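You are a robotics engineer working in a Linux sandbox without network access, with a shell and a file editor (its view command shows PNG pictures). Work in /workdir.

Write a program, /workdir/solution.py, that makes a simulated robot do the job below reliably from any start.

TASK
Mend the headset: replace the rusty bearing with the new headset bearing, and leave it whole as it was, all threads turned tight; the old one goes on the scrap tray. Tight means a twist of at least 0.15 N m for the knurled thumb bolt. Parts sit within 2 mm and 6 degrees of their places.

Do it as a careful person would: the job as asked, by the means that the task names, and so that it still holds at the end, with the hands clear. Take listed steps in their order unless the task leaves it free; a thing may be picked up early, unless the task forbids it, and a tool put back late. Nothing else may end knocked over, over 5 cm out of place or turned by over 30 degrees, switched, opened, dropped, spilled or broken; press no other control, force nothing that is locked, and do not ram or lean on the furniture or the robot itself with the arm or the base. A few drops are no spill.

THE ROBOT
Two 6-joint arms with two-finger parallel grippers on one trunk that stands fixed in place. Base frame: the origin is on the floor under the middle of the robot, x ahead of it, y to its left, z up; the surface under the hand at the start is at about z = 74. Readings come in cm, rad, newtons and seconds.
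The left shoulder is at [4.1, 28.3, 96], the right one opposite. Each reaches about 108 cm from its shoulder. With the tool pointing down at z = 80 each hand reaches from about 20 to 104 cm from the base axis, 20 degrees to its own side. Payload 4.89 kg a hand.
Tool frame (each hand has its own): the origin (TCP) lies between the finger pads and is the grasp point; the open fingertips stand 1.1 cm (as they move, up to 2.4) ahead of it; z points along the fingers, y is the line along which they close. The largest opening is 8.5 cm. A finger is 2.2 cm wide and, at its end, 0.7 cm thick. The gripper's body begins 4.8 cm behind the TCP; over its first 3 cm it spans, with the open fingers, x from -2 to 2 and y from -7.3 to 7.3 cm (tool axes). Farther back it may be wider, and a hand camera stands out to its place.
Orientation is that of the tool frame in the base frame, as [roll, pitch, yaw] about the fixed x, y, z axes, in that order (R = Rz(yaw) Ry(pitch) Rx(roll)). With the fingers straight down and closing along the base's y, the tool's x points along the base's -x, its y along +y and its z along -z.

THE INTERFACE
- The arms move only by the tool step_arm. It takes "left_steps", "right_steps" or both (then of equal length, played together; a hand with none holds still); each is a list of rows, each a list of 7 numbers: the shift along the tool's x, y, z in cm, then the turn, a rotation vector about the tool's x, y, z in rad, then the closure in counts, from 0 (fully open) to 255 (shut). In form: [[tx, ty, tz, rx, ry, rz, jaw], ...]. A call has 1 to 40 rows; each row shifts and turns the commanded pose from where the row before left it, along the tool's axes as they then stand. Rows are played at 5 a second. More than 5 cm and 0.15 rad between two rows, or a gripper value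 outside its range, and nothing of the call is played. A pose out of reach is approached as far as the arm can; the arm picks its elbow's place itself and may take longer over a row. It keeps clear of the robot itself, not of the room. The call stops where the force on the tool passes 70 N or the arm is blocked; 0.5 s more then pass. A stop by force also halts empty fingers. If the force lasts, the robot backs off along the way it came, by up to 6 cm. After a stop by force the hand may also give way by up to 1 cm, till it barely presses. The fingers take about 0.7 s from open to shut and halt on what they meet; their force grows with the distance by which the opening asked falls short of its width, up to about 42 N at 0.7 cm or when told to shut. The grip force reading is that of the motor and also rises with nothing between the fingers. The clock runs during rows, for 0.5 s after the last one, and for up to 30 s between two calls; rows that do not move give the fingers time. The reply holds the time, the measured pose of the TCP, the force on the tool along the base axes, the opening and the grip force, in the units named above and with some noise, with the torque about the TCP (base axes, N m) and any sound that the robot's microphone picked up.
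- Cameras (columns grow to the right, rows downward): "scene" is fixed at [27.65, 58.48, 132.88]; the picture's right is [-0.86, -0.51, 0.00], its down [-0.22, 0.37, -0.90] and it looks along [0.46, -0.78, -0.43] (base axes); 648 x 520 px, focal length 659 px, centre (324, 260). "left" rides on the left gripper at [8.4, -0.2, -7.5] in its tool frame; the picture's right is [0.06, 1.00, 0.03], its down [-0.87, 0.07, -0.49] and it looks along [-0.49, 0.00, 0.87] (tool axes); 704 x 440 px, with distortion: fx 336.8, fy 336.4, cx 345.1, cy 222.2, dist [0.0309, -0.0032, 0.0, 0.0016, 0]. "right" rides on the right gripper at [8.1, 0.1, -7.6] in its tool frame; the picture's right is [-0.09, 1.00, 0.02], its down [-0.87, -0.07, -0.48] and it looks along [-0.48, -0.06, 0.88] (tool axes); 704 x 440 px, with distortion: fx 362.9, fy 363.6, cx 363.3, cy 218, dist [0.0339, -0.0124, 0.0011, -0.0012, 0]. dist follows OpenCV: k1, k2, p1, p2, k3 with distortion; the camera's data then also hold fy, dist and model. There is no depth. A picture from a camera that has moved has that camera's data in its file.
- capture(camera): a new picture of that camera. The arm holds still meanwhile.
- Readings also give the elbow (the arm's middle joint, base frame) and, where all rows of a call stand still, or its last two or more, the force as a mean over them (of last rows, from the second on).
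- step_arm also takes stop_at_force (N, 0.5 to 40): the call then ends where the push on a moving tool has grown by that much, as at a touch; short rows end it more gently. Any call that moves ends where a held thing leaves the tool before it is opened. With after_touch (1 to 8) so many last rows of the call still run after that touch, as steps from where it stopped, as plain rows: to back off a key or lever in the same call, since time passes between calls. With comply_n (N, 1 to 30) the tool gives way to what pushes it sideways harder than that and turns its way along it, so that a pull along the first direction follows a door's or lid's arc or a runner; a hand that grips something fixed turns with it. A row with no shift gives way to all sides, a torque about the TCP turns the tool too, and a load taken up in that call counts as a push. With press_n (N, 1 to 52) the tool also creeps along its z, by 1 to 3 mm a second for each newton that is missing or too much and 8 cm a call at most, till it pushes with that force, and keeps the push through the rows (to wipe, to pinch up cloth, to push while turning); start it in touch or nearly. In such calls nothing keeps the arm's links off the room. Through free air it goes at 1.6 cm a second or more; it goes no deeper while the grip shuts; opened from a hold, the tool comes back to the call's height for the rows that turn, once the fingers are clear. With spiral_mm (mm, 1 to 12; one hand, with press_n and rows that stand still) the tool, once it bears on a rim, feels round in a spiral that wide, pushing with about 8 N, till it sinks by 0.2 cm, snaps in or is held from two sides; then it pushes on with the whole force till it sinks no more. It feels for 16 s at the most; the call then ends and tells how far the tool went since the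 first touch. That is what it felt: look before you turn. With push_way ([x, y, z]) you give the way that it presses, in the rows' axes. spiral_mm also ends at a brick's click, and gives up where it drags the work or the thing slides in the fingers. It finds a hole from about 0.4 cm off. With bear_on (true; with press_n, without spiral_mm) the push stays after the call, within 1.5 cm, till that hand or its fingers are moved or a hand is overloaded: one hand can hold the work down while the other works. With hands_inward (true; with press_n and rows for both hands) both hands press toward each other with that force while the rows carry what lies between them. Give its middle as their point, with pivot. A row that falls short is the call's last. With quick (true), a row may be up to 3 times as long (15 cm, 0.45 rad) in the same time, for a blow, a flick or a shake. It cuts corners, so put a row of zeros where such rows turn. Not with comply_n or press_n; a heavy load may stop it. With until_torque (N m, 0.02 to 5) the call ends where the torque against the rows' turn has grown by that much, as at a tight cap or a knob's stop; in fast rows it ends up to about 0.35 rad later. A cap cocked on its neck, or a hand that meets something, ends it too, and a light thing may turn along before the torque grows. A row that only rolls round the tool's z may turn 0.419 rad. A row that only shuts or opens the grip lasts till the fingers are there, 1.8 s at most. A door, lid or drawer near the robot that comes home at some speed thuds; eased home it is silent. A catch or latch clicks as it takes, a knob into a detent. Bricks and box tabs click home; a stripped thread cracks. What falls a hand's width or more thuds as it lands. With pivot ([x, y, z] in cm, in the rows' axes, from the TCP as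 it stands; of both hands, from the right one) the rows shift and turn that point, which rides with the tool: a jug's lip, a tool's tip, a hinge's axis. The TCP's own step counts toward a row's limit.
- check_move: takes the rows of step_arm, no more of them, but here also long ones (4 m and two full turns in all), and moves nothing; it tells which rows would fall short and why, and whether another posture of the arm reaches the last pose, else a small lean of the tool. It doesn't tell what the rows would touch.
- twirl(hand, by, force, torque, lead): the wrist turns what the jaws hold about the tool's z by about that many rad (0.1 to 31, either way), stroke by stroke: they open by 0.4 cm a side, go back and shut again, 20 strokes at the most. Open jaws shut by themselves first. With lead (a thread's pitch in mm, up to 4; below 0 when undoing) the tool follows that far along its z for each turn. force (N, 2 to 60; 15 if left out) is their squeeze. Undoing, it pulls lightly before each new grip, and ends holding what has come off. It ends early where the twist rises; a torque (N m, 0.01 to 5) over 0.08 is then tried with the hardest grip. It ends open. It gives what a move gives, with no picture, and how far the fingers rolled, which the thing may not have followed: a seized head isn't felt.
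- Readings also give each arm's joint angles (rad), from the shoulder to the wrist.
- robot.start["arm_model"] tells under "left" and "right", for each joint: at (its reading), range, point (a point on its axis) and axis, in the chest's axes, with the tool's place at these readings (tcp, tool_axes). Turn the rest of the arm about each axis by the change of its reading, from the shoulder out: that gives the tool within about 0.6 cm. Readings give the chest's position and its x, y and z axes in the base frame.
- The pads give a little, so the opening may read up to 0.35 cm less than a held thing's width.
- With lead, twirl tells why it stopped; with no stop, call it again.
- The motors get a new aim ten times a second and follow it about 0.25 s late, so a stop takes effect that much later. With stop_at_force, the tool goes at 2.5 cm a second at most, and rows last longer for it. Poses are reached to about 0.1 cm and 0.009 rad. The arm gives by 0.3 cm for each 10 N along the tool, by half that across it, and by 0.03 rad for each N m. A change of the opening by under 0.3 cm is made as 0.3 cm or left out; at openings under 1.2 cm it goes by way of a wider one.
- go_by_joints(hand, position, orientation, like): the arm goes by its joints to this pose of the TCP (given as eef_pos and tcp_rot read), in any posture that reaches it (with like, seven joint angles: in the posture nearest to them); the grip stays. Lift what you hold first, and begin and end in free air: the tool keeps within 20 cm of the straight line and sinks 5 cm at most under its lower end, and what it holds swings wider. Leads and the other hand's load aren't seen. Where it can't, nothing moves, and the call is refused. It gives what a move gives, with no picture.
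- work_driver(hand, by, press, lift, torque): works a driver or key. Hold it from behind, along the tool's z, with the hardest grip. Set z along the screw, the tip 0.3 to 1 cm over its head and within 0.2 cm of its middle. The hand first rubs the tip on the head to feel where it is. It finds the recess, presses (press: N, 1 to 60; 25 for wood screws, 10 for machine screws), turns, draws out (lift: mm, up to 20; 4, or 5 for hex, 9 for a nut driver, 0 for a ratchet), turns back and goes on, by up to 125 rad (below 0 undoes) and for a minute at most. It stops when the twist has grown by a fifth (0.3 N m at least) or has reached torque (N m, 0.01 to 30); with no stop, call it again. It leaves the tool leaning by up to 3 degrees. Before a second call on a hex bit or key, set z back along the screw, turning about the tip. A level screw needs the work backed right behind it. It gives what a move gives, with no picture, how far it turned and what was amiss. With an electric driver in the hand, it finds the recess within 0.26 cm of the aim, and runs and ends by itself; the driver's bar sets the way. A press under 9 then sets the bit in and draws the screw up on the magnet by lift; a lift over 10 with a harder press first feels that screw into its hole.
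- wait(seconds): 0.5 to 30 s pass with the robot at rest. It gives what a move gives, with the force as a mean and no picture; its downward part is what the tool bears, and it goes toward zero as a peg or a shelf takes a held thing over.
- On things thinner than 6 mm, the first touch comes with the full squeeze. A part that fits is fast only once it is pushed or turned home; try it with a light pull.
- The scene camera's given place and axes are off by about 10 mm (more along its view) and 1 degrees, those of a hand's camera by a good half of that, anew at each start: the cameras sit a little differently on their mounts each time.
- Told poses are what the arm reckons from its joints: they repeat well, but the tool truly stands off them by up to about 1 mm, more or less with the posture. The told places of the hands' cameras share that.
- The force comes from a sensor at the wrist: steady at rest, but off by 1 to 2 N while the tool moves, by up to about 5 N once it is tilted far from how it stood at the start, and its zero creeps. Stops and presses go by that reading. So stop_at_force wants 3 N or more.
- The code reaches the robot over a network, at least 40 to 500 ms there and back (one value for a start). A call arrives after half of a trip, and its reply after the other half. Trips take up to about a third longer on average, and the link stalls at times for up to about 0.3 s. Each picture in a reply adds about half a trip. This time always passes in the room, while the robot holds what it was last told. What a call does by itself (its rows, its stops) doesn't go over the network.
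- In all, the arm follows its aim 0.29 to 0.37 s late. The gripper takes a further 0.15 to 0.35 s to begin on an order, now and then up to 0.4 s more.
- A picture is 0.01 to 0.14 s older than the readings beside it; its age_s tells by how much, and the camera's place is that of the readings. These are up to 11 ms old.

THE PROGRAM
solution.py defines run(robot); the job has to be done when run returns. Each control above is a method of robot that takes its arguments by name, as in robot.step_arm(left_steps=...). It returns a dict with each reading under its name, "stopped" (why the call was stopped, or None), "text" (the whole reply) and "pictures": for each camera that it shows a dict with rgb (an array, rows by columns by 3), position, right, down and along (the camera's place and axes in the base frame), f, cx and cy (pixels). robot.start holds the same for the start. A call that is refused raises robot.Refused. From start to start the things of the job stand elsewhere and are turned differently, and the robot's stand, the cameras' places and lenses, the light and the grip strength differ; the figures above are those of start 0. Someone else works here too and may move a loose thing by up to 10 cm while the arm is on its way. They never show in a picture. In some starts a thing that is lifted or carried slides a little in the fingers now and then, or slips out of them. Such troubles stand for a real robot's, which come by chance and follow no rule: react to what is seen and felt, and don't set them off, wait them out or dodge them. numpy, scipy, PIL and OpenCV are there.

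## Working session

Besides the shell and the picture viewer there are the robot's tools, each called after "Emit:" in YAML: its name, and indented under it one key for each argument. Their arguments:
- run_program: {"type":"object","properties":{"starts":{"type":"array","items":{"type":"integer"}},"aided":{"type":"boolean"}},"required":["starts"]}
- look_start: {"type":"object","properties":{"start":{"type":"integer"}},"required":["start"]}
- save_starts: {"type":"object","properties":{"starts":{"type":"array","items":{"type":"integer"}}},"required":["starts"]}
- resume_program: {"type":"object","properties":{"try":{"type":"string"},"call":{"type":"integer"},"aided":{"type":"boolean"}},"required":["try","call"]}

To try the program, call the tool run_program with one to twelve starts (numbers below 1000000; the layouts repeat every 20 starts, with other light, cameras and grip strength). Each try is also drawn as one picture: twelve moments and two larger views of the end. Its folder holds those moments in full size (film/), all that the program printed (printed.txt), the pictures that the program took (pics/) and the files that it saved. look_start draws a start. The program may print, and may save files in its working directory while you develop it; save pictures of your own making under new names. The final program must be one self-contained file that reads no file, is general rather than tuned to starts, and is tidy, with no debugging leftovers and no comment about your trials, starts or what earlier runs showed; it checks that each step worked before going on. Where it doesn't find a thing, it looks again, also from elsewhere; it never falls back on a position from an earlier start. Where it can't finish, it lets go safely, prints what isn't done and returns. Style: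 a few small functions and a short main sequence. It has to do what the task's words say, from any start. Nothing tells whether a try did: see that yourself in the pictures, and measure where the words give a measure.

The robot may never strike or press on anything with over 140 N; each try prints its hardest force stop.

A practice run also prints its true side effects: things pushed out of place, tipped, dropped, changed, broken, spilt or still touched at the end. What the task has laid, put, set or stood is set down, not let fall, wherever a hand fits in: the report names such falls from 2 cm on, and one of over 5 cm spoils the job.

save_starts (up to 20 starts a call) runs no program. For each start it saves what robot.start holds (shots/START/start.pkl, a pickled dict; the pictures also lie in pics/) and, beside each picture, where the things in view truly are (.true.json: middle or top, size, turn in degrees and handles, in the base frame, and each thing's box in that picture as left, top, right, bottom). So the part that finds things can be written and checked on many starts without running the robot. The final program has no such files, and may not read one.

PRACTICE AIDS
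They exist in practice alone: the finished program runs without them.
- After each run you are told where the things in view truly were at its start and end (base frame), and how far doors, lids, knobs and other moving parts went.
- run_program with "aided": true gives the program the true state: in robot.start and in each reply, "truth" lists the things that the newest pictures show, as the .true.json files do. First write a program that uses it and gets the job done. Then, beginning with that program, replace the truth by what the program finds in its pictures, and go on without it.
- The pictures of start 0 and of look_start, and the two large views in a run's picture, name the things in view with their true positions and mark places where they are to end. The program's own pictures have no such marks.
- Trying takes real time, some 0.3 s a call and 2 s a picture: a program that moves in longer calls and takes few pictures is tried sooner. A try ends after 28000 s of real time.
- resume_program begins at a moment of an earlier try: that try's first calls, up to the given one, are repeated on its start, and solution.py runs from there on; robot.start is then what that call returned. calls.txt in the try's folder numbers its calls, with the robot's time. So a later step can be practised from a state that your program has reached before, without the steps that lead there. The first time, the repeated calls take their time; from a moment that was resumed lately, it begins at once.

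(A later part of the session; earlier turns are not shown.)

Emit:
run_program:
  starts: [181,183,185,186,187,188,189,191,193,198,200,177]
  aided: true

```text
start 181: the program ran to its end; ended at 739 s after 179 calls; force stops 0; side effects: none; picture: runs/029_start181/film.png
truly, at the start (base frame, cm): headset bearing middle [74.0, -9.9, 76.6], turned 89.0 degrees; head tube middle [52.5, -21.7, 84.7], turned -77.0 degrees; bearing cover middle [52.8, -23.3, 89.6], turned -77.0 degrees; headset spacer middle [52.8, -23.3, 90.7], turned -77.0 degrees; handlebar stem middle [53.3, -25.4, 93.3], turned -77.0 degrees; top cap middle [52.8, -23.3, 95.2], turned -77.0 degrees; knurled thumb bolt middle [52.8, -23.3, 95.4], turned -77.0 degrees; scrap tray middle [95.2, -7.1, 75.5], turned -178.0 degrees; fork stand middle [52.8, -23.3, 85.2], turned -77.0 degrees; headset board middle [50.9, -25.0, 76.3], turned -94.0 degrees
truly, at the end (base frame, cm): headset bearing middle [74.0, -9.9, 76.6], turned 89.0 degrees; head tube middle [52.5, -21.7, 84.7], turned -77.0 degrees; bearing cover middle [52.8, -23.3, 89.6], turned -77.0 degrees; headset spacer middle [52.8, -23.3, 90.7], turned -77.0 degrees; handlebar stem middle [53.3, -25.4, 93.3], turned -77.0 degrees; top cap middle [52.8, -23.3, 95.2], turned -77.0 degrees; knurled thumb bolt middle [61.6, -49.7, 75.1], turned 58.0 degrees; scrap tray middle [95.2, -7.1, 75.5], turned -178.0 degrees; fork stand middle [52.8, -23.3, 85.2], turned -77.0 degrees; headset board middle [50.9, -25.0, 76.3], turned -94.0 degrees
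The headset is not mended: the fingers do not get round the thumb bolt. Not done: strip fork, <lambda>, <lambda>, <lambda>, <lambda>.

start 183: the program ran to its end; ended at 603 s after 178 calls; force stops 0; side effects: none; picture: runs/029_start183/film.png
truly, at the start (base frame, cm): headset bearing middle [76.1, 0.6, 76.9], turned 95.0 degrees; head tube middle [60.7, -10.5, 85.0], turned -85.0 degrees; bearing cover middle [60.9, -12.1, 89.9], turned -85.0 degrees; headset spacer middle [60.9, -12.1, 91.0], turned -85.0 degrees; handlebar stem middle [61.1, -14.3, 93.6], turned -85.0 degrees; top cap middle [60.9, -12.1, 95.5], turned -85.0 degrees; knurled thumb bolt middle [60.9, -12.1, 95.7], turned -85.0 degrees; scrap tray middle [79.9, 16.0, 75.8], turned 110.0 degrees; fork stand middle [60.9, -12.1, 85.5], turned -85.0 degrees; headset board middle [57.1, -13.7, 76.6], turned -82.0 degrees
truly, at the end (base frame, cm): headset bearing middle [76.1, 0.6, 76.9], turned 95.0 degrees; head tube middle [60.7, -10.5, 85.0], turned -85.0 degrees; bearing cover middle [60.9, -12.1, 89.9], turned -85.0 degrees; headset spacer middle [60.9, -12.1, 91.0], turned -85.0 degrees; handlebar stem middle [58.3, -30.7, 77.7], turned -85.0 degrees; top cap middle [45.6, -17.5, 76.3], turned -84.0 degrees; knurled thumb bolt middle [67.2, -28.5, 78.2], turned -81.0 degrees; scrap tray middle [79.9, 16.0, 75.8], turned 110.0 degrees
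The headset is not mended: nothing was felt under the stem. Not done: strip fork, <lambda>, <lambda>, <lambda>, <lambda>.

start 185: the program ran to its end; ended at 1489 s after 506 calls; force stops 0; side effects: none; picture: runs/029_start185/film.png
truly, at the start (base frame, cm): headset bearing middle [76.9, 3.6, 76.8], turned 87.0 degrees; head tube middle [56.7, -5.9, 84.9], turned -79.0 degrees; bearing cover middle [57.0, -7.5, 89.8], turned -79.0 degrees; headset spacer middle [57.0, -7.5, 90.8], turned -79.0 degrees; handlebar stem middle [57.4, -9.6, 93.4], turned -79.0 degrees; top cap middle [57.0, -7.5, 95.4], turned -79.0 degrees; knurled thumb bolt middle [57.0, -7.5, 95.5], turned -79.0 degrees; scrap tray middle [88.4, 8.1, 75.7], turned 150.0 degrees; fork stand middle [57.0, -7.5, 85.4], turned -79.0 degrees; headset board middle [55.3, -9.0, 76.5], turned -94.0 degrees
truly, at the end (base frame, cm): headset bearing middle [76.9, 3.6, 76.8], turned 87.0 degrees; head tube middle [43.3, -24.2, 80.1], turned -78.0 degrees; bearing cover middle [44.8, 5.8, 76.1], turned -79.0 degrees; headset spacer middle [43.8, -1.7, 76.2], turned -79.0 degrees; handlebar stem middle [53.7, -26.2, 77.6], turned -79.0 degrees; top cap middle [43.2, -10.3, 76.2], turned -79.0 degrees; knurled thumb bolt middle [62.3, -25.6, 78.1], turned 169.0 degrees; rusty bearing middle [57.0, -7.5, 80.6], turned -79.0 degrees; scrap tray middle [88.4, 8.1, 75.7], turned 150.0 degrees; yellow cycling jersey middle [59.7, -66.5, 77.9], its own corners (two of the hem, then the upper outer ends) [[61.9, -72.6, 74.5], [57.4, -67.4, 74.5], [61.3, -56.0, 74.5], [63.8, -64.3, 74.5]], the middle of its top edge [61.9, -65.1, 82.1], 17% lying open
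The headset is mended.

start 186: the program ran to its end; ended at 1958 s after 592 calls; force stops 0; side effects: none; picture: runs/029_start186/film.png
truly, at the start (base frame, cm): headset bearing middle [79.0, -1.5, 77.2], turned 93.0 degrees; head tube middle [60.8, -8.9, 85.3], turned -92.0 degrees; bearing cover middle [60.8, -10.6, 90.2], turned -92.0 degrees; headset spacer middle [60.8, -10.6, 91.3], turned -92.0 degrees; handlebar stem middle [60.7, -12.7, 93.9], turned -92.0 degrees; top cap middle [60.8, -10.6, 95.8], turned -92.0 degrees; knurled thumb bolt middle [60.8, -10.6, 96.0], turned -92.0 degrees; scrap tray middle [91.6, 12.5, 76.2], turned -124.0 degrees
truly, at the end (base frame, cm): headset bearing middle [79.0, -1.5, 77.2], turned 93.0 degrees; head tube middle [50.0, -31.1, 80.6], turned -93.0 degrees; bearing cover middle [44.4, -1.5, 76.5], turned -93.0 degrees; headset spacer middle [45.0, -9.1, 76.7], turned -92.0 degrees; handlebar stem middle [58.9, -30.9, 78.1], turned -91.0 degrees; top cap middle [45.3, -17.9, 76.6], turned -88.0 degrees; knurled thumb bolt middle [68.1, -28.5, 78.6], turned 156.0 degrees; rusty bearing middle [60.7, -10.6, 81.0], turned -93.0 degrees; scrap tray middle [91.6, 12.5, 76.2], turned -124.0 degrees
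The headset is mended.

start 187: the program ran to its end; ended at 1379 s after 496 calls; force stops 0; side effects: none; picture: runs/029_start187/film.png
truly, at the start (base frame, cm): headset bearing middle [76.4, -1.6, 77.3], turned 90.0 degrees; head tube middle [58.9, -8.6, 85.3], turned -64.0 degrees; bearing cover middle [59.6, -10.1, 90.3], turned -64.0 degrees; headset spacer middle [59.6, -10.1, 91.3], turned -64.0 degrees; handlebar stem middle [60.6, -12.0, 93.9], turned -64.0 degrees; top cap middle [59.6, -10.1, 95.9], turned -64.0 degrees; knurled thumb bolt middle [59.6, -10.1, 96.0], turned -64.0 degrees; scrap tray middle [91.0, 6.7, 76.2], turned -42.0 degrees
truly, at the end (base frame, cm): headset bearing middle [76.4, -1.6, 77.3], turned 90.0 degrees; head tube middle [49.3, -31.1, 80.6], turned -64.0 degrees; bearing cover middle [42.9, -1.8, 76.5], turned -64.0 degrees; headset spacer middle [43.9, -9.2, 76.7], turned -64.0 degrees; handlebar stem middle [59.6, -30.2, 78.1], turned -64.0 degrees; top cap middle [45.5, -17.6, 76.6], turned -63.0 degrees; knurled thumb bolt middle [50.7, 3.2, 78.1], turned -4.0 degrees; rusty bearing middle [59.6, -10.1, 81.0], turned -64.0 degrees; scrap tray middle [91.0, 6.7, 76.2], turned -42.0 degrees; fork stand middle [59.6, -10.1, 85.9], turned -64.0 degrees; headset board middle [56.8, -13.3, 77.0], turned -79.0 degrees
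The headset is mended.

start 188: the program ran to its end; ended at 1831 s after 809 calls; force stops 0; side effects: none; picture: runs/029_start188/film.png
truly, at the start (base frame, cm): headset bearing middle [76.8, 8.1, 75.4], turned 91.0 degrees; head tube middle [60.7, -3.2, 83.5], turned -97.0 degrees; bearing cover middle [60.5, -4.8, 88.5], turned -97.0 degrees; headset spacer middle [60.5, -4.8, 89.5], turned -97.0 degrees; handlebar stem middle [60.2, -6.9, 92.1], turned -97.0 degrees; top cap middle [60.5, -4.8, 94.1], turned -97.0 degrees; knurled thumb bolt middle [60.5, -4.8, 94.2], turned -97.0 degrees; scrap tray middle [89.2, 10.6, 74.4], turned 165.0 degrees; fork stand middle [60.5, -4.8, 84.1], turned -97.0 degrees
truly, at the end (base frame, cm): headset bearing middle [76.8, 8.1, 75.4], turned 91.0 degrees; head tube middle [50.0, -21.5, 78.8], turned -97.0 degrees; bearing cover middle [42.2, 7.4, 74.7], turned -97.0 degrees; headset spacer middle [43.4, 0.0, 74.9], turned -97.0 degrees; handlebar stem middle [58.3, -21.0, 76.3], turned -96.0 degrees; top cap middle [45.1, -8.3, 74.8], turned -96.0 degrees; knurled thumb bolt middle [67.0, -21.2, 76.3], turned -105.0 degrees; rusty bearing middle [60.5, -4.8, 79.2], turned -97.0 degrees; scrap tray middle [89.2, 10.6, 74.4], turned 165.0 degrees; yellow cycling jersey middle [64.6, -63.1, 76.6], its own corners (two of the hem, then the upper outer ends) [[67.2, -69.0, 73.2], [62.4, -64.1, 73.2], [65.5, -52.5, 73.2], [68.5, -60.6, 73.2]], the middle of its top edge [66.8, -61.4, 80.8], 17% lying open
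The headset is mended.

start 189: the program ran to its end; ended at 2176 s after 664 calls; force stops 0; side effects: none; picture: runs/029_start189/film.png
truly, at the start (base frame, cm): headset bearing middle [72.0, 10.9, 77.2], turned 90.0 degrees; head tube middle [54.8, -2.4, 85.3], turned -106.0 degrees; bearing cover middle [54.3, -4.0, 90.2], turned -106.0 degrees; headset spacer middle [54.3, -4.0, 91.3], turned -106.0 degrees; handlebar stem middle [53.7, -6.1, 93.9], turned -106.0 degrees; top cap middle [54.3, -4.1, 95.8], turned -106.0 degrees; knurled thumb bolt middle [54.3, -4.0, 96.0], turned -106.0 degrees; scrap tray middle [86.3, 14.6, 76.1], turned -135.0 degrees
truly, at the end (base frame, cm): headset bearing middle [72.0, 10.9, 77.2], turned 90.0 degrees; head tube middle [40.2, -17.6, 80.5], turned -106.0 degrees; bearing cover middle [40.5, 12.4, 76.5], turned -122.0 degrees; headset spacer middle [39.6, 4.9, 76.6], turned -106.0 degrees; handlebar stem middle [48.9, -19.2, 78.0], turned -105.0 degrees; top cap middle [39.1, -3.6, 76.6], turned -106.0 degrees; knurled thumb bolt middle [58.5, -18.5, 78.5], turned 102.0 degrees; rusty bearing middle [54.3, -4.1, 81.0], turned -106.0 degrees; scrap tray middle [86.3, 14.6, 76.1], turned -135.0 degrees; yellow cycling jersey middle [58.5, -60.0, 78.3], its own corners (two of the hem, then the upper outer ends) [[61.0, -66.0, 75.0], [56.3, -60.9, 75.0], [59.6, -49.4, 75.0], [62.4, -57.5, 74.9]], the middle of its top edge [60.6, -58.4, 82.5], 17% lying open
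The headset is mended.

start 191: the program ran to its end; ended at 1938 s after 495 calls; force stops 0; side effects: none; picture: runs/029_start191/film.png
truly, at the start (base frame, cm): headset bearing middle [82.1, 10.8, 75.7], turned 97.0 degrees; head tube middle [65.0, -6.7, 83.8], turned -66.0 degrees; bearing cover middle [65.7, -8.3, 88.7], turned -66.0 degrees; headset spacer middle [65.7, -8.3, 89.8], turned -66.0 degrees; handlebar stem middle [66.6, -10.2, 92.4], turned -66.0 degrees; top cap middle [65.7, -8.3, 94.3], turned -66.0 degrees; knurled thumb bolt middle [65.7, -8.3, 94.5], turned -66.0 degrees; scrap tray middle [91.3, 11.9, 74.6], turned 116.0 degrees
truly, at the end (base frame, cm): headset bearing middle [82.1, 10.8, 75.7], turned 97.0 degrees; head tube middle [53.2, -23.3, 79.0], turned -66.0 degrees; bearing cover middle [49.4, 6.6, 75.0], turned -66.0 degrees; headset spacer middle [49.8, -0.9, 75.1], turned -66.0 degrees; handlebar stem middle [60.6, -18.5, 77.0], turned -34.0 degrees; top cap middle [50.7, -9.3, 75.1], turned -66.0 degrees; knurled thumb bolt middle [72.1, -21.1, 77.0], turned -97.0 degrees; rusty bearing middle [65.7, -8.3, 79.5], turned -66.0 degrees; scrap tray middle [91.3, 11.9, 74.6], turned 116.0 degrees
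The headset is mended.

start 193: the program ran to its end; ended at 2082 s after 582 calls; force stops 0; side effects: none; picture: runs/029_start193/film.png
truly, at the start (base frame, cm): headset bearing middle [79.7, 6.4, 76.8], turned 94.0 degrees; head tube middle [62.8, -4.9, 84.9], turned -106.0 degrees; bearing cover middle [62.3, -6.4, 89.8], turned -106.0 degrees; headset spacer middle [62.3, -6.4, 90.9], turned -106.0 degrees; handlebar stem middle [61.7, -8.5, 93.5], turned -106.0 degrees; top cap middle [62.3, -6.5, 95.4], turned -106.0 degrees; knurled thumb bolt middle [62.3, -6.4, 95.6], turned -106.0 degrees; scrap tray middle [91.6, 11.9, 75.8], turned 135.0 degrees; fork stand middle [62.3, -6.4, 85.5], turned -106.0 degrees
truly, at the end (base frame, cm): headset bearing middle [79.7, 6.4, 76.8], turned 94.0 degrees; head tube middle [50.6, -23.9, 80.2], turned -107.0 degrees; bearing cover middle [47.9, 6.2, 76.1], turned -106.0 degrees; headset spacer middle [47.6, -1.4, 76.3], turned -106.0 degrees; handlebar stem middle [60.6, -15.5, 78.5], turned -172.0 degrees; top cap middle [47.9, -9.9, 76.2], turned -107.0 degrees; knurled thumb bolt middle [68.5, -23.0, 78.2], turned -26.0 degrees; rusty bearing middle [62.3, -6.4, 80.6], turned -106.0 degrees; scrap tray middle [91.6, 11.9, 75.8], turned 135.0 degrees
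The headset is mended.

start 198: the program ran to its end; ended at 1816 s after 567 calls; force stops 0; side effects: none; picture: runs/029_start198/film.png
truly, at the start (base frame, cm): headset bearing middle [79.2, 7.6, 75.6], turned 85.0 degrees; head tube middle [59.0, -4.3, 83.6], turned -88.0 degrees; bearing cover middle [59.0, -6.0, 88.6], turned -88.0 degrees; headset spacer middle [59.0, -6.0, 89.6], turned -88.0 degrees; handlebar stem middle [59.1, -8.1, 92.2], turned -88.0 degrees; top cap middle [59.0, -6.0, 94.2], turned -88.0 degrees; knurled thumb bolt middle [59.0, -6.0, 94.3], turned -88.0 degrees; scrap tray middle [76.8, 24.6, 74.5], turned -95.0 degrees
truly, at the end (base frame, cm): headset bearing middle [79.2, 7.6, 75.6], turned 85.0 degrees; head tube middle [45.4, -20.8, 78.9], turned -88.0 degrees; bearing cover middle [44.3, 9.2, 74.8], turned -88.0 degrees; headset spacer middle [43.8, 1.6, 75.0], turned -88.0 degrees; handlebar stem middle [55.0, -22.0, 76.4], turned -87.0 degrees; top cap middle [43.7, -6.9, 74.9], turned -88.0 degrees; knurled thumb bolt middle [64.0, -20.8, 76.9], turned -169.0 degrees; rusty bearing middle [59.1, -6.0, 79.3], turned -88.0 degrees; scrap tray middle [76.8, 24.6, 74.5], turned -95.0 degrees
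The headset is mended.

start 200: the program ran to its end; ended at 996 s after 365 calls; force stops 0; side effects: none; picture: runs/029_start200/film.png
truly, at the start (base frame, cm): headset bearing middle [66.9, -11.6, 75.6], turned 86.0 degrees; head tube middle [47.3, -19.3, 83.7], turned -105.0 degrees; bearing cover middle [46.9, -20.9, 88.6], turned -105.0 degrees; headset spacer middle [46.9, -20.9, 89.6], turned -105.0 degrees; handlebar stem middle [46.3, -23.0, 92.2], turned -105.0 degrees; top cap middle [46.9, -20.9, 94.2], turned -105.0 degrees; knurled thumb bolt middle [46.9, -20.9, 94.3], turned -105.0 degrees; scrap tray middle [79.0, -5.5, 74.5], turned -115.0 degrees
truly, at the end (base frame, cm): headset bearing middle [66.9, -11.6, 75.6], turned 86.0 degrees; head tube middle [35.9, -38.0, 78.9], turned -106.0 degrees; bearing cover middle [34.2, -8.1, 74.9], turned -105.0 degrees; headset spacer middle [33.8, -15.6, 75.0], turned -108.0 degrees; handlebar stem middle [44.4, -39.1, 76.4], turned -104.0 degrees; top cap middle [33.9, -24.0, 75.0], turned -105.0 degrees; knurled thumb bolt middle [54.0, -37.9, 76.9], turned 85.0 degrees; rusty bearing middle [46.9, -20.9, 79.4], turned -106.0 degrees; scrap tray middle [79.0, -5.5, 74.5], turned -115.0 degrees; fork stand middle [46.9, -20.9, 84.2], turned -105.0 degrees
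The headset is mended.

start 177: the program ran to its end; ended at 720 s after 224 calls; force stops 0; side effects: none; picture: runs/029_start177/film.png
truly, at the start (base frame, cm): headset bearing middle [71.9, 4.2, 77.2], turned 93.0 degrees; head tube middle [53.2, -8.2, 85.3], turned -71.0 degrees; bearing cover middle [53.7, -9.8, 90.3], turned -71.0 degrees; headset spacer middle [53.7, -9.8, 91.3], turned -71.0 degrees; handlebar stem middle [54.4, -11.8, 93.9], turned -71.0 degrees; top cap middle [53.8, -9.8, 95.9], turned -71.0 degrees; knurled thumb bolt middle [53.7, -9.8, 96.0], turned -71.0 degrees; scrap tray middle [84.2, 13.1, 76.2], turned -171.0 degrees; fork stand middle [53.7, -9.8, 85.9], turned -71.0 degrees; headset board middle [51.5, -10.9, 77.0], turned -88.0 degrees
truly, at the end (base frame, cm): headset bearing middle [71.9, 4.2, 77.2], turned 93.0 degrees; head tube middle [41.1, -27.5, 80.6], turned -71.0 degrees; bearing cover middle [39.5, 2.5, 76.5], turned -71.0 degrees; headset spacer middle [39.3, -4.9, 76.7], turned -71.0 degrees; handlebar stem middle [50.5, -26.2, 78.1], turned -82.0 degrees; top cap middle [39.6, -13.5, 76.6], turned -71.0 degrees; knurled thumb bolt middle [55.5, -26.7, 78.1], turned -106.0 degrees; rusty bearing middle [53.8, -9.8, 81.0], turned -71.0 degrees; scrap tray middle [84.2, 13.1, 76.2], turned -171.0 degrees; yellow cycling jersey middle [61.4, -67.2, 78.4], its own corners (two of the hem, then the upper outer ends) [[64.2, -73.1, 75.0], [59.2, -68.3, 75.0], [62.1, -56.6, 75.0], [65.3, -64.6, 75.0]], the middle of its top edge [63.5, -65.5, 82.5], 17% lying open
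The headset is mended.
```

```bash
cd /workdir && ls dev && wc -l dev/p*.py && for n in 183 181 177; do echo "=== $n"; grep -n "OUTCOME\|DROP\|TROUBLE" runs/029_start$n/log.txt | head -30; cat runs/029_start$n/printed.txt | tail -5; done
```

```text
bak27
base.py
build.sh
cam.py
e1.py
e10.py
e11.py
e12.py
e13.py
e14.py
e15.py
e16.py
e2.py
e3.py
e4.py
e5.py
e6.py
e7.py
e8.py
e9.py
edit.py
ev.py
old
old2
old3
p0_head.py
p1_shapes.py
p2_vision.py
p3_hand.py
p4_job.py
p7_lay.py
p8_drop.py
p9_log.py
pics.py
replay.py
resume.py
sheet.py
slides.py
slips.py
sol_010.py
sol_016.py
sol_022.py
sol_023.py
sol_024_final.py
sol_025.py
sol_x1.py
t1.py
t10.py
t11.py
t12.py
t13.py
t14.py
t15.py
t16.py
t17.py
t18.py
t19.py
t2.py
t20.py
t21.py
t22.py
t3.py
t4.py
t5.py
t6.py
t7.py
t8.py
t9.py
tl.py
tr.py
vis.py
x1.py
   18 dev/p0_head.py
  152 dev/p1_shapes.py
  178 dev/p2_vision.py
  157 dev/p3_hand.py
  495 dev/p4_job.py
   53 dev/p7_lay.py
   30 dev/p8_drop.py
   33 dev/p9_log.py
   19 dev/pics.py
 1135 total
=== 183
22:116 DROP stem 26.33 T[59.1,-23.1,78.3] y-88 t13
27:136 TROUBLE nothing was felt under the stem T[58.3,-30.8,77.9] y-85 t3
29:138 TROUBLE nothing was felt under the stem T[58.3,-30.7,77.9] y-85 t2
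31:140 TROUBLE nothing was felt under the stem T[58.3,-30.7,77.8] y-85 t2
33:142 TROUBLE nothing was felt under the stem T[58.3,-30.7,77.8] y-85 t2
35:144 TROUBLE nothing was felt under the stem T[58.3,-30.7,77.8] y-85 t2
37:146 TROUBLE nothing was felt under the stem T[58.3,-30.7,77.8] y-85 t2
39:151 OUTCOME dropped stem FAILED nothing was felt under the stem [ 58.18 -28.83  75.7  -84.41] T[61.0,-20.0,105.4] y-85 t2
41:156 TROUBLE nothing was felt under the stem T[60.9,-12.1,91.0] y-85 t0
43:162 TROUBLE nothing was felt under the stem T[60.9,-12.1,91.0] y-85 t0
45:164 TROUBLE nothing was felt under the stem T[60.9,-12.1,91.0] y-85 t0
47:166 TROUBLE nothing was felt under the stem T[60.9,-12.1,91.0] y-85 t0
49:168 TROUBLE nothing was felt under the stem T[60.9,-12.1,91.0] y-85 t0
51:170 TROUBLE nothing was felt under the stem T[60.9,-12.1,91.0] y-85 t0
The headset is not mended: nothing was felt under the stem. Not done: strip fork, <lambda>, <lambda>, <lambda>, <lambda>.
=== 181
11:58 TROUBLE the thumb bolt slipped out of the hand T[61.6,-49.7,75.1] y58 t71
28:122 TROUBLE the fingers do not get round the thumb bolt T[61.6,-49.7,75.1] y58 t71
32:135 TROUBLE the fingers do not get round the thumb bolt T[61.6,-49.7,75.1] y58 t71
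36:148 TROUBLE the fingers do not get round the thumb bolt T[61.6,-49.7,75.1] y58 t71
40:161 TROUBLE the fingers do not get round the thumb bolt T[61.6,-49.7,75.1] y58 t71
44:174 TROUBLE the fingers do not get round the thumb bolt T[61.6,-49.7,75.1] y58 t71
The headset is not mended: the fingers do not get round the thumb bolt. Not done: strip fork, <lambda>, <lambda>, <lambda>, <lambda>.
=== 177
22:116 DROP stem 6.89 T[50.1,-24.0,78.1] y-81 t0
27:141 OUTCOME dropped stem OK [ 51.07 -26.07  76.02 -71.13] T[51.8,-28.0,78.1] y-71 t0
The headset is mended.
```

```bash
cd /workdir && cat dev/build.sh && cat dev/p0_head.py && cat dev/p4_job.py
```

```text
cd /workdir; cat dev/p0_head.py dev/p1_shapes.py dev/p2_vision.py dev/p3_hand.py dev/p4_job.py > solution.py
if [ "$1" = final ]; then sed -i '/^ *LOG(/d' solution.py; else cat dev/p9_log.py >> solution.py; fi
if [ "$1" = drop ]; then cat dev/p8_drop.py >> solution.py; fi
python3 -c "import solution"; rm -rf __pycache__; date
"""Mend the headset: strip the fork, swap the rusty bearing for the new one and build it up again.

The right hand takes the stack off and puts it back; the left hand, leaning so that the steerer
passes its palm, changes the bearing. Lengths are in cm and angles in degrees. The pose of a thing
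is [x, y, z, yaw] of the middle of its foot; one that has tipped over also has its tilt, and maybe a roll.
"""
from contextlib import suppress
from dataclasses import dataclass
from itertools import chain, product

import cv2
import numpy as np
from scipy.ndimage import map_coordinates
from scipy.optimize import least_squares
from scipy.spatial import ConvexHull
from scipy.spatial.transform import Rotation


# ---------------------------------------------------------------- finding things

def feel_top(hand, top, gap, reach):
    """By how much a thing stands higher than top, as felt with the fingertips at this opening."""
    place = top + fingertip(gap) * UP
    hand.set_gap(gap)
    need(hand.move(place + reach * UP, speed=2.5, stop_at_force=6) and hand.feel(place[2] - reach),
         'the top of the headset is not where it was expected')
    return hand.place[2] - place[2]


def survey(hand, stand, aside, lean, headings):
    """Calibrate the hand's camera on the headset and fix the stand's pose; gives a wide view of the bench."""
    views = [hand.look_from(stand[:3] + [*aside, 39], tool_axes(0, lean))]
    views += [hand.look_from(stand[:3] + (BOLT_TOP + 9) * UP, tool_axes(heading)) for heading in headings]
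    pictures = [view.picture for view in views]
    _, seen, share = calibrate(pictures, stand, False)
    need(share > 0.5, 'the headset is not in the pictures')
    stand = np.r_[seen[:2], stand[2:]]
    stand[2] += feel_top(hand, stand[:3] + BOLT_TOP * UP, 0, 2.2)
    hand.let_go(4.8)
    hand.fix, stand, share = calibrate(pictures, stand, True)
    need(share > 0.5, 'the pictures of the headset do not agree')
    views = [View(picture, hand.fix) for picture in pictures]
    hand.stand = max((stand + [0, 0, 0, turn] for turn in (0, 90, -90, -180)), key=lambda pose: sum(
        len(edges(view, part.shape, pose + [0, 0, part.seat, 0], 2)[0])
        for view in views for part in (BAR_STEM, HEAD_TUBE)))
    steel = views[0].colours(views[0].project(placed(lathe((0.7, BOLT_TOP)), stand))).mean(0)
    hand.balance = hand.balance * steel.mean() / steel
    LOG('balance', hand.balance)
    LOG('survey', hand.fix, hand.stand, share)
    return views[0]


def find_board(hand, view):
    """Find the board in a wide view, and fix its place by a close look at the hole of the bolt holder."""
    hand.board, share = fit(view, BOARD, [hand.stand], 8, 0.5)
    LOG('board', hand.board, share)
    need(share > 0.4, 'the board is not in view')
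    guess = rest_of(hand, THUMB_BOLT) + [0, 0, *THUMB_BOLT.rest_ledges, 0]
    hole = locate(hand, HOLDER, guess)
    hand.withdraw()
    need(hole is not None and np.linalg.norm(hole - guess) < 2, 'the bolt holder is not on the board')
    hand.board += hole - guess


def find_headset(hand):
    """Find the fork stand and its board, looking from several places if need be."""
    for x, y in [(52, -14), (42, -28), (58, 0), (42, -4), (60, -34)]:
        view = hand.look_from([x, y, 116], tool_axes(0))
        stand, share = refine(view, PLATE, next(scan(view, PLATE, np.array([x + 8, y, 75.2, -90]), 25, 0.3)))
        with suppress(Trouble):
            need(share > 0.3, 'the fork stand is not in view')
            view = survey(hand, stand, (-4, (y + 14) / 3 - 4), -12, (0, 150, 75))
            hand.heading = hand.stand[3] + 180
            hand.places.update({part: seat_of(hand, part) for part in (THUMB_BOLT, *STACK, OLD_BEARING)})
            return find_board(hand, view)
    raise Trouble('the headset and its board were not found')


def seat_of(hand, part):
    return hand.stand + [0, 0, part.seat, 0]


def rest_of(hand, part):
    return np.r_[placed(part.rest, hand.board), hand.stand[3]]


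def on_fork(hand, pose):
    return pose[2] > hand.stand[2] + 4 and apart(pose, hand.stand) < 1.5


def others(hand, shape):
    """The solids of the fork and of all parts but this one, each filled down to its foot."""
    return [placed(solid, hand.stand) for solid in FORK] + [
        placed(np.vstack([solid, solid * [1, 1, 0]]), pose)
        for part, pose in hand.places.items() if part.shape.solids is not shape.solids for solid in part.shape.solids]


def roomy(hand, shape, stances):
    """The first stance, led by the tool's place and axes, that is in reach and keeps the hand off other things."""
    solids = [*others(hand, shape), placed(PLATE.solids[0], hand.stand), *(placed(s, hand.board) for s in GROUND)]
    hulls = [ConvexHull(solid).equations for solid in solids]
    for place, axes, *more in stances:
        balls, radii = hand.bulk(place, axes)
        room = min(((balls @ faces[:, :3].T + faces[:, 3]).max(1) - radii).min() for faces in hulls)
        if room > 0 and not too_flat(axes) and hand.reaches(place, axes):
            return place, axes, *more
    raise Trouble(f'there is no room for the hand at the {shape.name}')


TURNS = sorted(range(-165, 166, 15), key=abs)


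def altitude(hand, shape, pose):
    """The height of a thing's foot over the plate, the board or the table, whichever is under its middle."""
    middle = placed(np.vstack(shape.solids).mean(0), pose)
    for ground, base in ((PLATE, hand.stand), (BOARD, hand.board)):
        if (abs((middle - base[:3]) @ spin(base[3])) < ground.solids[0].max(0))[:2].all():
            return pose[2] - hand.stand[2] - ground.height
    return pose[2] - hand.stand[2] - TABLE


def recognise(hand, shape, guess, reach, enough):
    """Poses that fit a new picture, the likeliest first: as guessed, or anyhow on the table, board or plate."""
    view, cell = hand.look(others(hand, shape)), 0.1 + reach / 500
    fits = [(*fit(view, shape, [guess], reach, cell), 0)]
    for look, lift, play, *tilt in [(shape, 0, 0.5), *FALLEN]:
        doubt = play / 5  # the more play, the easier a fit by chance
        if look.name == shape.name and fits[0][1] < 0.98 - doubt:
            guesses = [np.r_[guess[:2], hand.stand[2] + z + lift, guess[3], tilt] for z in (TABLE, 0, PLATE.height)]
            pose, share = fit(view, look, guesses, reach + 3.5, cell,
                              lambda found: abs(altitude(hand, look, found) - lift) < play)
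            fits.append((pose, share, doubt))
    LOG('see', reach, shape.name, *(np.r_[pose, share] for pose, share, _ in fits), TRUE(hand, shape))
    return [pose for pose, share, _ in sorted(fits, key=lambda found: found[2] - found[1]) if share > enough]


def sightings(hand, shape, guess):
    """Poses at which the thing seems to be, as seen from one high place after another."""
    for aside in ([0, 0], [8, 6], [-9, 0], [0, -14], [0, 12], [4, -28]):
        hand.travel(np.r_[(guess[:2] + 2 * hand.stand[:2]) / 3 + aside, hand.stand[2] + 29], tool_axes(hand.heading))
        yield from recognise(hand, shape, guess, 24, 0.5)


def locate(hand, shape, guess):
    """The pose of a thing as seen from close by, or None; if it is not at the guess, it is sought all around."""
    choices = [tool_axes(hand.heading + turn, lean) for lean, turn in product((0, 20, LEAN), TURNS)]
    for near in chain([guess], sightings(hand, shape, guess)):
        with suppress(Trouble):
            near = np.r_[near[:2], guess[2:]]
            tips = near[:3] + (shape.height + 4) * UP
            place, axes = roomy(hand, shape, [(tips - 2.1 * axes[:, 2], axes) for axes in choices])
            need(hand.travel(place + 0.5 * UP, axes), 'the way down is not free')
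            for pose in recognise(hand, shape, near, 2.5, 0.62):
                return pose
    return None


def find(hand, part):
    """Note where a part is that has left the fork; one that was lost near the steerer may have slid down it."""
    last = hand.places[part]
    if len(last) > 4:
        last = np.r_[last[:2], hand.stand[2:]]
    pose = None if on_fork(hand, last) else locate(hand, part.shape, last)
    need(pose is not None or apart(last, hand.stand) < 3, f'the {part.shape.name} was not found')
    hand.places[part] = seat_of(hand, part) if pose is None else pose
    return hand.places[part]


def follow_stand(hand):
    """Take it into account if the stand has been nudged."""
    hand.travel(hand.stand[:3] + 27 * UP, tool_axes(hand.heading))
    pose, share = refine(hand.look(), PLATE, hand.stand)
    LOG('follow', pose - hand.stand, share)
    if share > 0.5 and apart(pose, hand.stand) > 0.12:
        hand.stand = pose


def twist_of(hand, part):
    """By how much a part on the fork is turned out of line, as seen from both its sides."""
    above = hand.stand[:3] + (BOLT_TOP + 9) * UP
    hand.travel(above, tool_axes(hand.heading))
    views = [hand.look_from(above, tool_axes(heading)) for heading in (150, 0)]
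    fits = [max((refine(view, part.shape, seat_of(hand, part) + [0, 0, 0, turn]) for turn in range(-24, 25, 8)),
                key=lambda found: found[1]) for view in views]
    LOG('twist', part.shape.name, *(np.r_[pose - seat_of(hand, part), share] for pose, share in fits))
    need(min(share for _, share in fits) > 0.2, f'the {part.shape.name} is not seen on the fork')
    return np.mean([pose[3] for pose, _ in fits]) - hand.stand[3]


# ---------------------------------------------------------------- handling the parts

def grips(hand, part, pose):
    """Ways to take the part, the usual one first: the tool's place and axes, and the axes to carry it level."""
    if part is BAR_STEM and tilt_of(pose) == 90:  # on its side, its two clamps have changed roles
        pose = np.r_[placed([5, -0.6, 2], pose), pose[3] - 90]
    hold = part.shape.height - 0.07 if upended(pose) else part.hold
    keyed, frame, turns = part.shape.sweep > 0, spin(hand.heading), TURNS
    if keyed or aslant(pose):
        frame, turns = spin(*pose[3:]) @ spin(180), (0, 180, -20, 20)
    holds = product([0], (part.lean, *LEANS), turns)
    by_nose = product([5.8], LEANS, (0, 180)) if part is BAR_STEM else ()
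    for ahead, lean, turn in chain(holds, by_nose):
        axes = frame @ tool_axes(turn, lean)
        x, z = (0.95, 0.12 * bool(lean)) if abs(lean) <= LEAN else (0.7, -0.7)  # leaning pads grip with a corner
        place = placed([ahead, 0, hold], pose) - axes @ [x * np.sign(lean), 0, fingertip(part.width) + z]
        yield place, axes, tool_axes(hand.heading + turn * keyed, lean)


def grip(hand, part, pose):
    """Bring the open fingers round the part and shut them."""
    hand.set_gap(part.width + 1.4)
    ways = grips(hand, part, pose)
    place, axes, load_axes = next(ways) if on_fork(hand, pose) else roomy(hand, part.shape, ways)
    if apart(place, hand.aim) > 2.5 or np.abs(axes - hand.axes).max() > 0.3:
        need(hand.travel(place + 5 * UP, axes), f'the {part.shape.name} is out of reach')
    hand.ease(place, axes)
    LOG('grip', part.shape.name, ANGLES(axes, hand), hand.place - place)
    need(np.linalg.norm(hand.place - place) < 0.5, f'the fingers do not get round the {part.shape.name}')
    hand.hold(part, pose[:3] - upended(pose) * part.shape.height * UP, load_axes)


def pick_up(hand, part):
    """Find the part, grip it and lift it a little; gives the pose in which it lay."""
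    pose = find(hand, part)
    grip(hand, part, pose)
    if not hand.to_height(hand.aim[2] + 1.5, 1.5, stop_at_force=22):
        hand.let_go(part.width)
        raise Trouble(f'the {part.shape.name} does not lift')
    return pose


SEARCH = [radius * np.array([np.cos(a), np.sin(a), 0]) for radius, count in ((0, 1), (0.11, 6), (0.22, 12), (0.33, 18))
          for a in np.arange(count) * 2 * np.pi / count]


def pass_ledge(hand, ledge, axes, depth):
    """Get the held part to this depth under the place of the hand at which it can catch.

    A part in a firm grip is rubbed round on the ledge; any other is lifted and tried a little aside.
    """
    part = hand.load
    for aside in SEARCH[:2] if part.firm else SEARCH:
        hand.ease(ledge + aside + 0.25 * UP, axes)
        before = np.inf
        while before - hand.place[2] > 0.04 and ledge[2] - hand.place[2] < depth:
            before = hand.place[2]
            hand.feel(ledge[2] - depth - 0.3)
        LOG('ledge', part.shape.name, hand.place - ledge, TRUTH(hand, part))
        ledge = np.r_[ledge[:2], max(ledge[2], hand.place[2] - 0.1)]  # a part that has slid in the grip meets it early
        if part.firm and ledge[2] - hand.place[2] < depth:
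            hand.press(10, 3, spiral_mm=4)
            LOG('spiral', part.shape.name, hand.place - ledge, TRUTH(hand, part))
        if ledge[2] - hand.place[2] >= depth:
            return
        need(ledge[2] - hand.place[2] < 0.3, f'the {part.shape.name} is cocked')
        hand.to_height(ledge[2] + 0.8, 3)
    raise Trouble(f'the {part.shape.name} does not go on')


def put(hand, target, ledges):
    """Carry the held part to the target, lower it past the ledges till it bears, and let go."""
    part = hand.load
    slack = part.slack if on_fork(hand, target) else max(part.shape.height - part.hold, 0.6)  # as far as it can slide
    ways = [(target[:3] - axes @ hand.foot, axes) for axes in (spin(turn) @ hand.load_axes for turn in TURNS)]
    home, axes = ways[0] if on_fork(hand, target) else roomy(hand, part.shape, ways)
    if apart(home, hand.place) > 1 or np.abs(axes - hand.axes).max() > 0.1:
        need(hand.travel(home + (max(ledges, default=2) + 1.5) * UP, axes), 'the place is out of reach')
    for ledge in ledges:
        if hand.place[2] - home[2] > max(ledge - 0.7, slack):
            pass_ledge(hand, home + ledge * UP, axes, min(0.7, ledge - slack))
    for force in (0, 12, 18) if ledges else (0,):
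        if force:
            hand.press(force, 8)
        if hand.place[2] > home[2] + 0.8:
            hand.to_height(home[2] + 0.5, 2.5, stop_at_force=8)
        need(hand.feel(home[2] - 1), f'nothing was felt under the {part.shape.name}')
        LOG('down', part.shape.name, force, hand.place - home, TRUTH(hand, part))
        if hand.place[2] < home[2] + slack:
            hand.places[part] = target
            return hand.let_go(part.width)
    raise Trouble(f'the {part.shape.name} does not go home')


def put_aside(hand):
    """Set down at its rest whatever the hand still holds."""
    if hand.load:
        put(hand, rest_of(hand, hand.load), hand.load.rest_ledges)


def hand_over(left, right):
    """Pass a part that the left hand holds by its underside to the right hand, which takes it by its top."""
    part, top, axes = left.load, np.array([51, 2, left.stand[2] + 37]), tool_axes(50, 90)
    offer = tool_axes(230, 90) @ spin(-90) @ tool_axes(left.heading).T @ left.load_axes
    foot = top + part.shape.height * axes[:, 2]
    place = foot - (part.hold - 0.1 + fingertip(part.width)) * axes[:, 2]
    right.set_gap(part.width + 1.4)
    need(left.travel(top - offer @ left.foot, offer) and right.travel(place - 8 * axes[:, 2], axes)
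         and right.move(place, axes, 2.5, 1, stop_at_force=8), 'the hands do not meet')
    right.hold(part, foot, tool_axes(right.heading))
    left.set_gap(part.width + 1.4)
    left.move(left.aim - 8 * offer[:, 2])


def turn_over(left, right, spot):
    """Turn the part that the right hand holds upside down, by way of this spot."""
    part = right.load
    put(right, spot, ())
    right.withdraw()
    with suppress(Trouble):
        if upended(pick_up(left, part)):
            hand_over(left, right)
    if left.load:
        right.withdraw()
        put(left, spot, ())
    left.withdraw()


def take(hand, part):
    """Get the part into the hand, the right way up; false if it lay or is held in an unusual way."""
    pose, spot = pick_up(hand, part), np.r_[placed(FREE_SPOT, hand.board), 0]
    if upended(pose):
        turn_over(hand.other, hand, spot)
    elif part is BAR_STEM and tilt_of(pose) == 90:  # set on its edge and past the balance, it tips upright
        hand.load_axes = tool_axes(hand.board[3] + 180, 52) @ spin(90)
        put(hand, np.r_[placed(TIPPING_SPOT, hand.board), 0], ())
    elif too_flat(hand.load_axes):  # it cannot be stood up in this grip: lay it where there is room for a better one
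        hand.load_axes = hand.aim_axes
        put(hand, spot, ())
    return len(pose) == 4 and np.allclose(hand.load_axes, tool_axes(hand.heading, part.lean))


def shift(hand, part, target_of, ledges):
    """Bring the part to its target; after a mishap, find it again and begin with a fresh grip."""
    for attempt in range(7):
        try:
            if attempt:
                put_aside(hand)
                follow_stand(hand)
            need(hand.load or take(hand, part), f'the {part.shape.name} is not held straight')
            return put(hand, target_of(hand, part), ledges)
        except Trouble as trouble:
            complaint = str(trouble)
            LOG('TROUBLE', complaint, TRUTH(hand, part))
    raise Trouble(complaint)


def park(hand, part):
    shift(hand, part, rest_of, part.rest_ledges)


def mount(hand, part):
    shift(hand, part, seat_of, part.ledges)


def align(hand, part):
    """Turn a part on the fork till it is in line with the stand."""
    for _ in range(4):
        twist = twist_of(hand, part)
        if abs(twist) < 2.5:
            return
        grip(hand, part, seat_of(hand, part) + [0, 0, 0, twist])
        hand.move(hand.aim, hand.load_axes, rest=1)
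        hand.let_go(part.width)
    raise Trouble(f'the {part.shape.name} does not stay in line')


# ---------------------------------------------------------------- the steps of the job

def look_around(left, right):
    """Let each hand learn where the headset is, and note where its parts are."""
    left.move(left.home, tool_axes(0))
    find_headset(right)
    left.board = right.board
    survey(left, right.stand, (6, 14), 0, (40, -110, -35))
    left.heading = -22
    left.withdraw()


def twirl_bolt(hand, by, **options):
    """Centre the fingers on the thumb bolt and twirl it; gives why that stopped, and how far it went in rad."""
    hand.set_gap(4)
    need(hand.ease(seat_of(hand, THUMB_BOLT)[:3] + (THUMB_BOLT.hold + fingertip(THUMB_BOLT.width)) * UP),
         'the fingers do not get round the thumb bolt')
    hand.note(hand.robot.twirl(hand=hand.side, by=by, force=30, lead=float(np.sign(by)), **options))
    LOG('twirl', hand.reply['stopped'], hand.reply['fingers rolled'], hand.reply['strokes'], TRUTH(hand, THUMB_BOLT))
    return hand.reply['stopped'] or '', abs(hand.reply['fingers rolled'])


def undo_bolt(hand, thread=35.5):
    """Undo the thumb bolt, whose thread is this many rad long, and draw it out."""
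    hand.travel(hand.stand[:3] + (BOLT_TOP + 4) * UP, tool_axes(hand.heading))
    seat = seat_of(hand, THUMB_BOLT)[:3]
    for _ in range(8):
        why, rolled = twirl_bolt(hand, -25)
        thread -= rolled
        if 'come off' in why or thread < 0:
            with suppress(Trouble):  # if the bolt is lost here, it is sought when it is to be parked
                hand.hold(THUMB_BOLT, seat + (0.5 if 'come off' in why else 0.05) * UP, tool_axes(hand.heading))
                if not hand.to_height(hand.aim[2] + 2.5, 1, stop_at_force=18):
                    continue
            return
    raise Trouble('the thumb bolt does not come off')


def strip_fork(hand):
    for part in (THUMB_BOLT, *STACK):
        park(hand, part)
    hand.withdraw()


def scrap_old_bearing(hand):
    """Carry the rusty bearing to the tray, till it is seen to lie there."""
    def tray_floors():
        return (tray + [0, 0, 0.4, 0] for tray in sightings(hand, TRAY, hand.stand + [30, 15, TABLE, 0]))

    for _ in range(7):
        floor = next(tray_floors(), None)
        need(floor is not None, 'the scrap tray was not found')
        with suppress(Trouble):
            if not hand.load:
                take(hand, OLD_BEARING)
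            put(hand, floor, ())
        if not hand.load and any(apart(pose, floor) < 3.5 for floor in tray_floors()
                                 for pose in recognise(hand, SCRAPPED, floor, 3, 0.45)):
            return
    raise Trouble('the rusty bearing is not on the scrap tray')


def change_bearing(hand):
    """Scrap the rusty bearing, once the new one has been seen, and seat the new one in its place."""
    guess = hand.stand + [19, 14, 0.8, 0]
    new = next(sightings(hand, BEARING, guess), None)
    need(new is not None, 'the new bearing was not found')
    hand.places[NEW_BEARING] = np.r_[new[:2], guess[2:]]
    scrap_old_bearing(hand)
    mount(hand, NEW_BEARING)
    hand.withdraw()


def press_tube_home(hand):
    """The head tube is a push fit on the bearing: press on its top with the fingertips."""
    top = seat_of(hand, BEARING_COVER)[:3]
    for force in (30, 40, 50, 50, None):
        proud = feel_top(hand, top, 3.6, 0.9)
        LOG('tube top', proud, hand.gap, TRUTH(hand, HEAD_TUBE))
        if proud < 0.14:
            return hand.to_height(hand.aim[2] + 1)
        need(force, 'the head tube does not go home on the bearing')
        hand.press(force, 15)
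        hand.to_height(hand.aim[2] + 1.2 + 0.06 * force, rest=2)  # the arm first springs back


def build_up(hand):
    mount(hand, HEAD_TUBE)
    press_tube_home(hand)
    follow_stand(hand)
    mount(hand, BEARING_COVER)
    mount(hand, SPACER_RING)
    align(hand, HEAD_TUBE)
    for part in (BAR_STEM, TOP_CAP, THUMB_BOLT):
        mount(hand, part)
    align(hand, BAR_STEM)


def tighten_bolt(hand):
    """Screw the thumb bolt in till it no longer turns, and feel that its head is as low as it was."""
    hand.travel(hand.stand[:3] + (BOLT_TOP + 4) * UP, tool_axes(hand.heading))
    for _ in range(9):
        why, rolled = twirl_bolt(hand, 25, torque=0.3)
        if 'torque' in why and rolled < 2:
            hand.let_go(THUMB_BOLT.width)
            proud = feel_top(hand, hand.stand[:3] + BOLT_TOP * UP, 0, 0.9)
            LOG('top', proud)
            hand.to_height(hand.aim[2] + 1)
            if proud < 0.13:
                return
    raise Trouble('the thumb bolt is not tight')


def check_alignment(hand):
    for part in (BAR_STEM, HEAD_TUBE):
        need(abs(twist_of(hand, part)) < 6, f'the {part.shape.name} is out of line')


def stand_down(hand):
    """Set down whatever the hand still holds, open it and take it out of the way."""
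    with suppress(Trouble, hand.robot.Refused):
        put_aside(hand)
    with suppress(Trouble, hand.robot.Refused):
        if hand.load:
            hand.to_height(hand.stand[2], stop_at_force=6)
        hand.set_gap(max(hand.gap, 6))
        if hand.stand is not None:
            hand.withdraw()


def run(robot):
    places = {}
    left, right = Hand(robot, 'left', (42, 30, 112), places), Hand(robot, 'right', (42, -48, 112), places)
    left.other, right.other = right, left
    steps = [(look_around, left, right), (undo_bolt, right), (strip_fork, right), (change_bearing, left),
             (build_up, right), (tighten_bolt, right), (check_alignment, right)]
    try:
        while steps:
            step, *hands = steps[0]
            step(*hands)
            del steps[0]
        print('The headset is mended.')
    except (Trouble, robot.Refused) as trouble:
        undone = ', '.join(step.__name__.replace('_', ' ') for step, *_ in steps)
        print(f'The headset is not mended: {trouble}. Not done: {undone}.')
    stand_down(left)
    stand_down(right)
```

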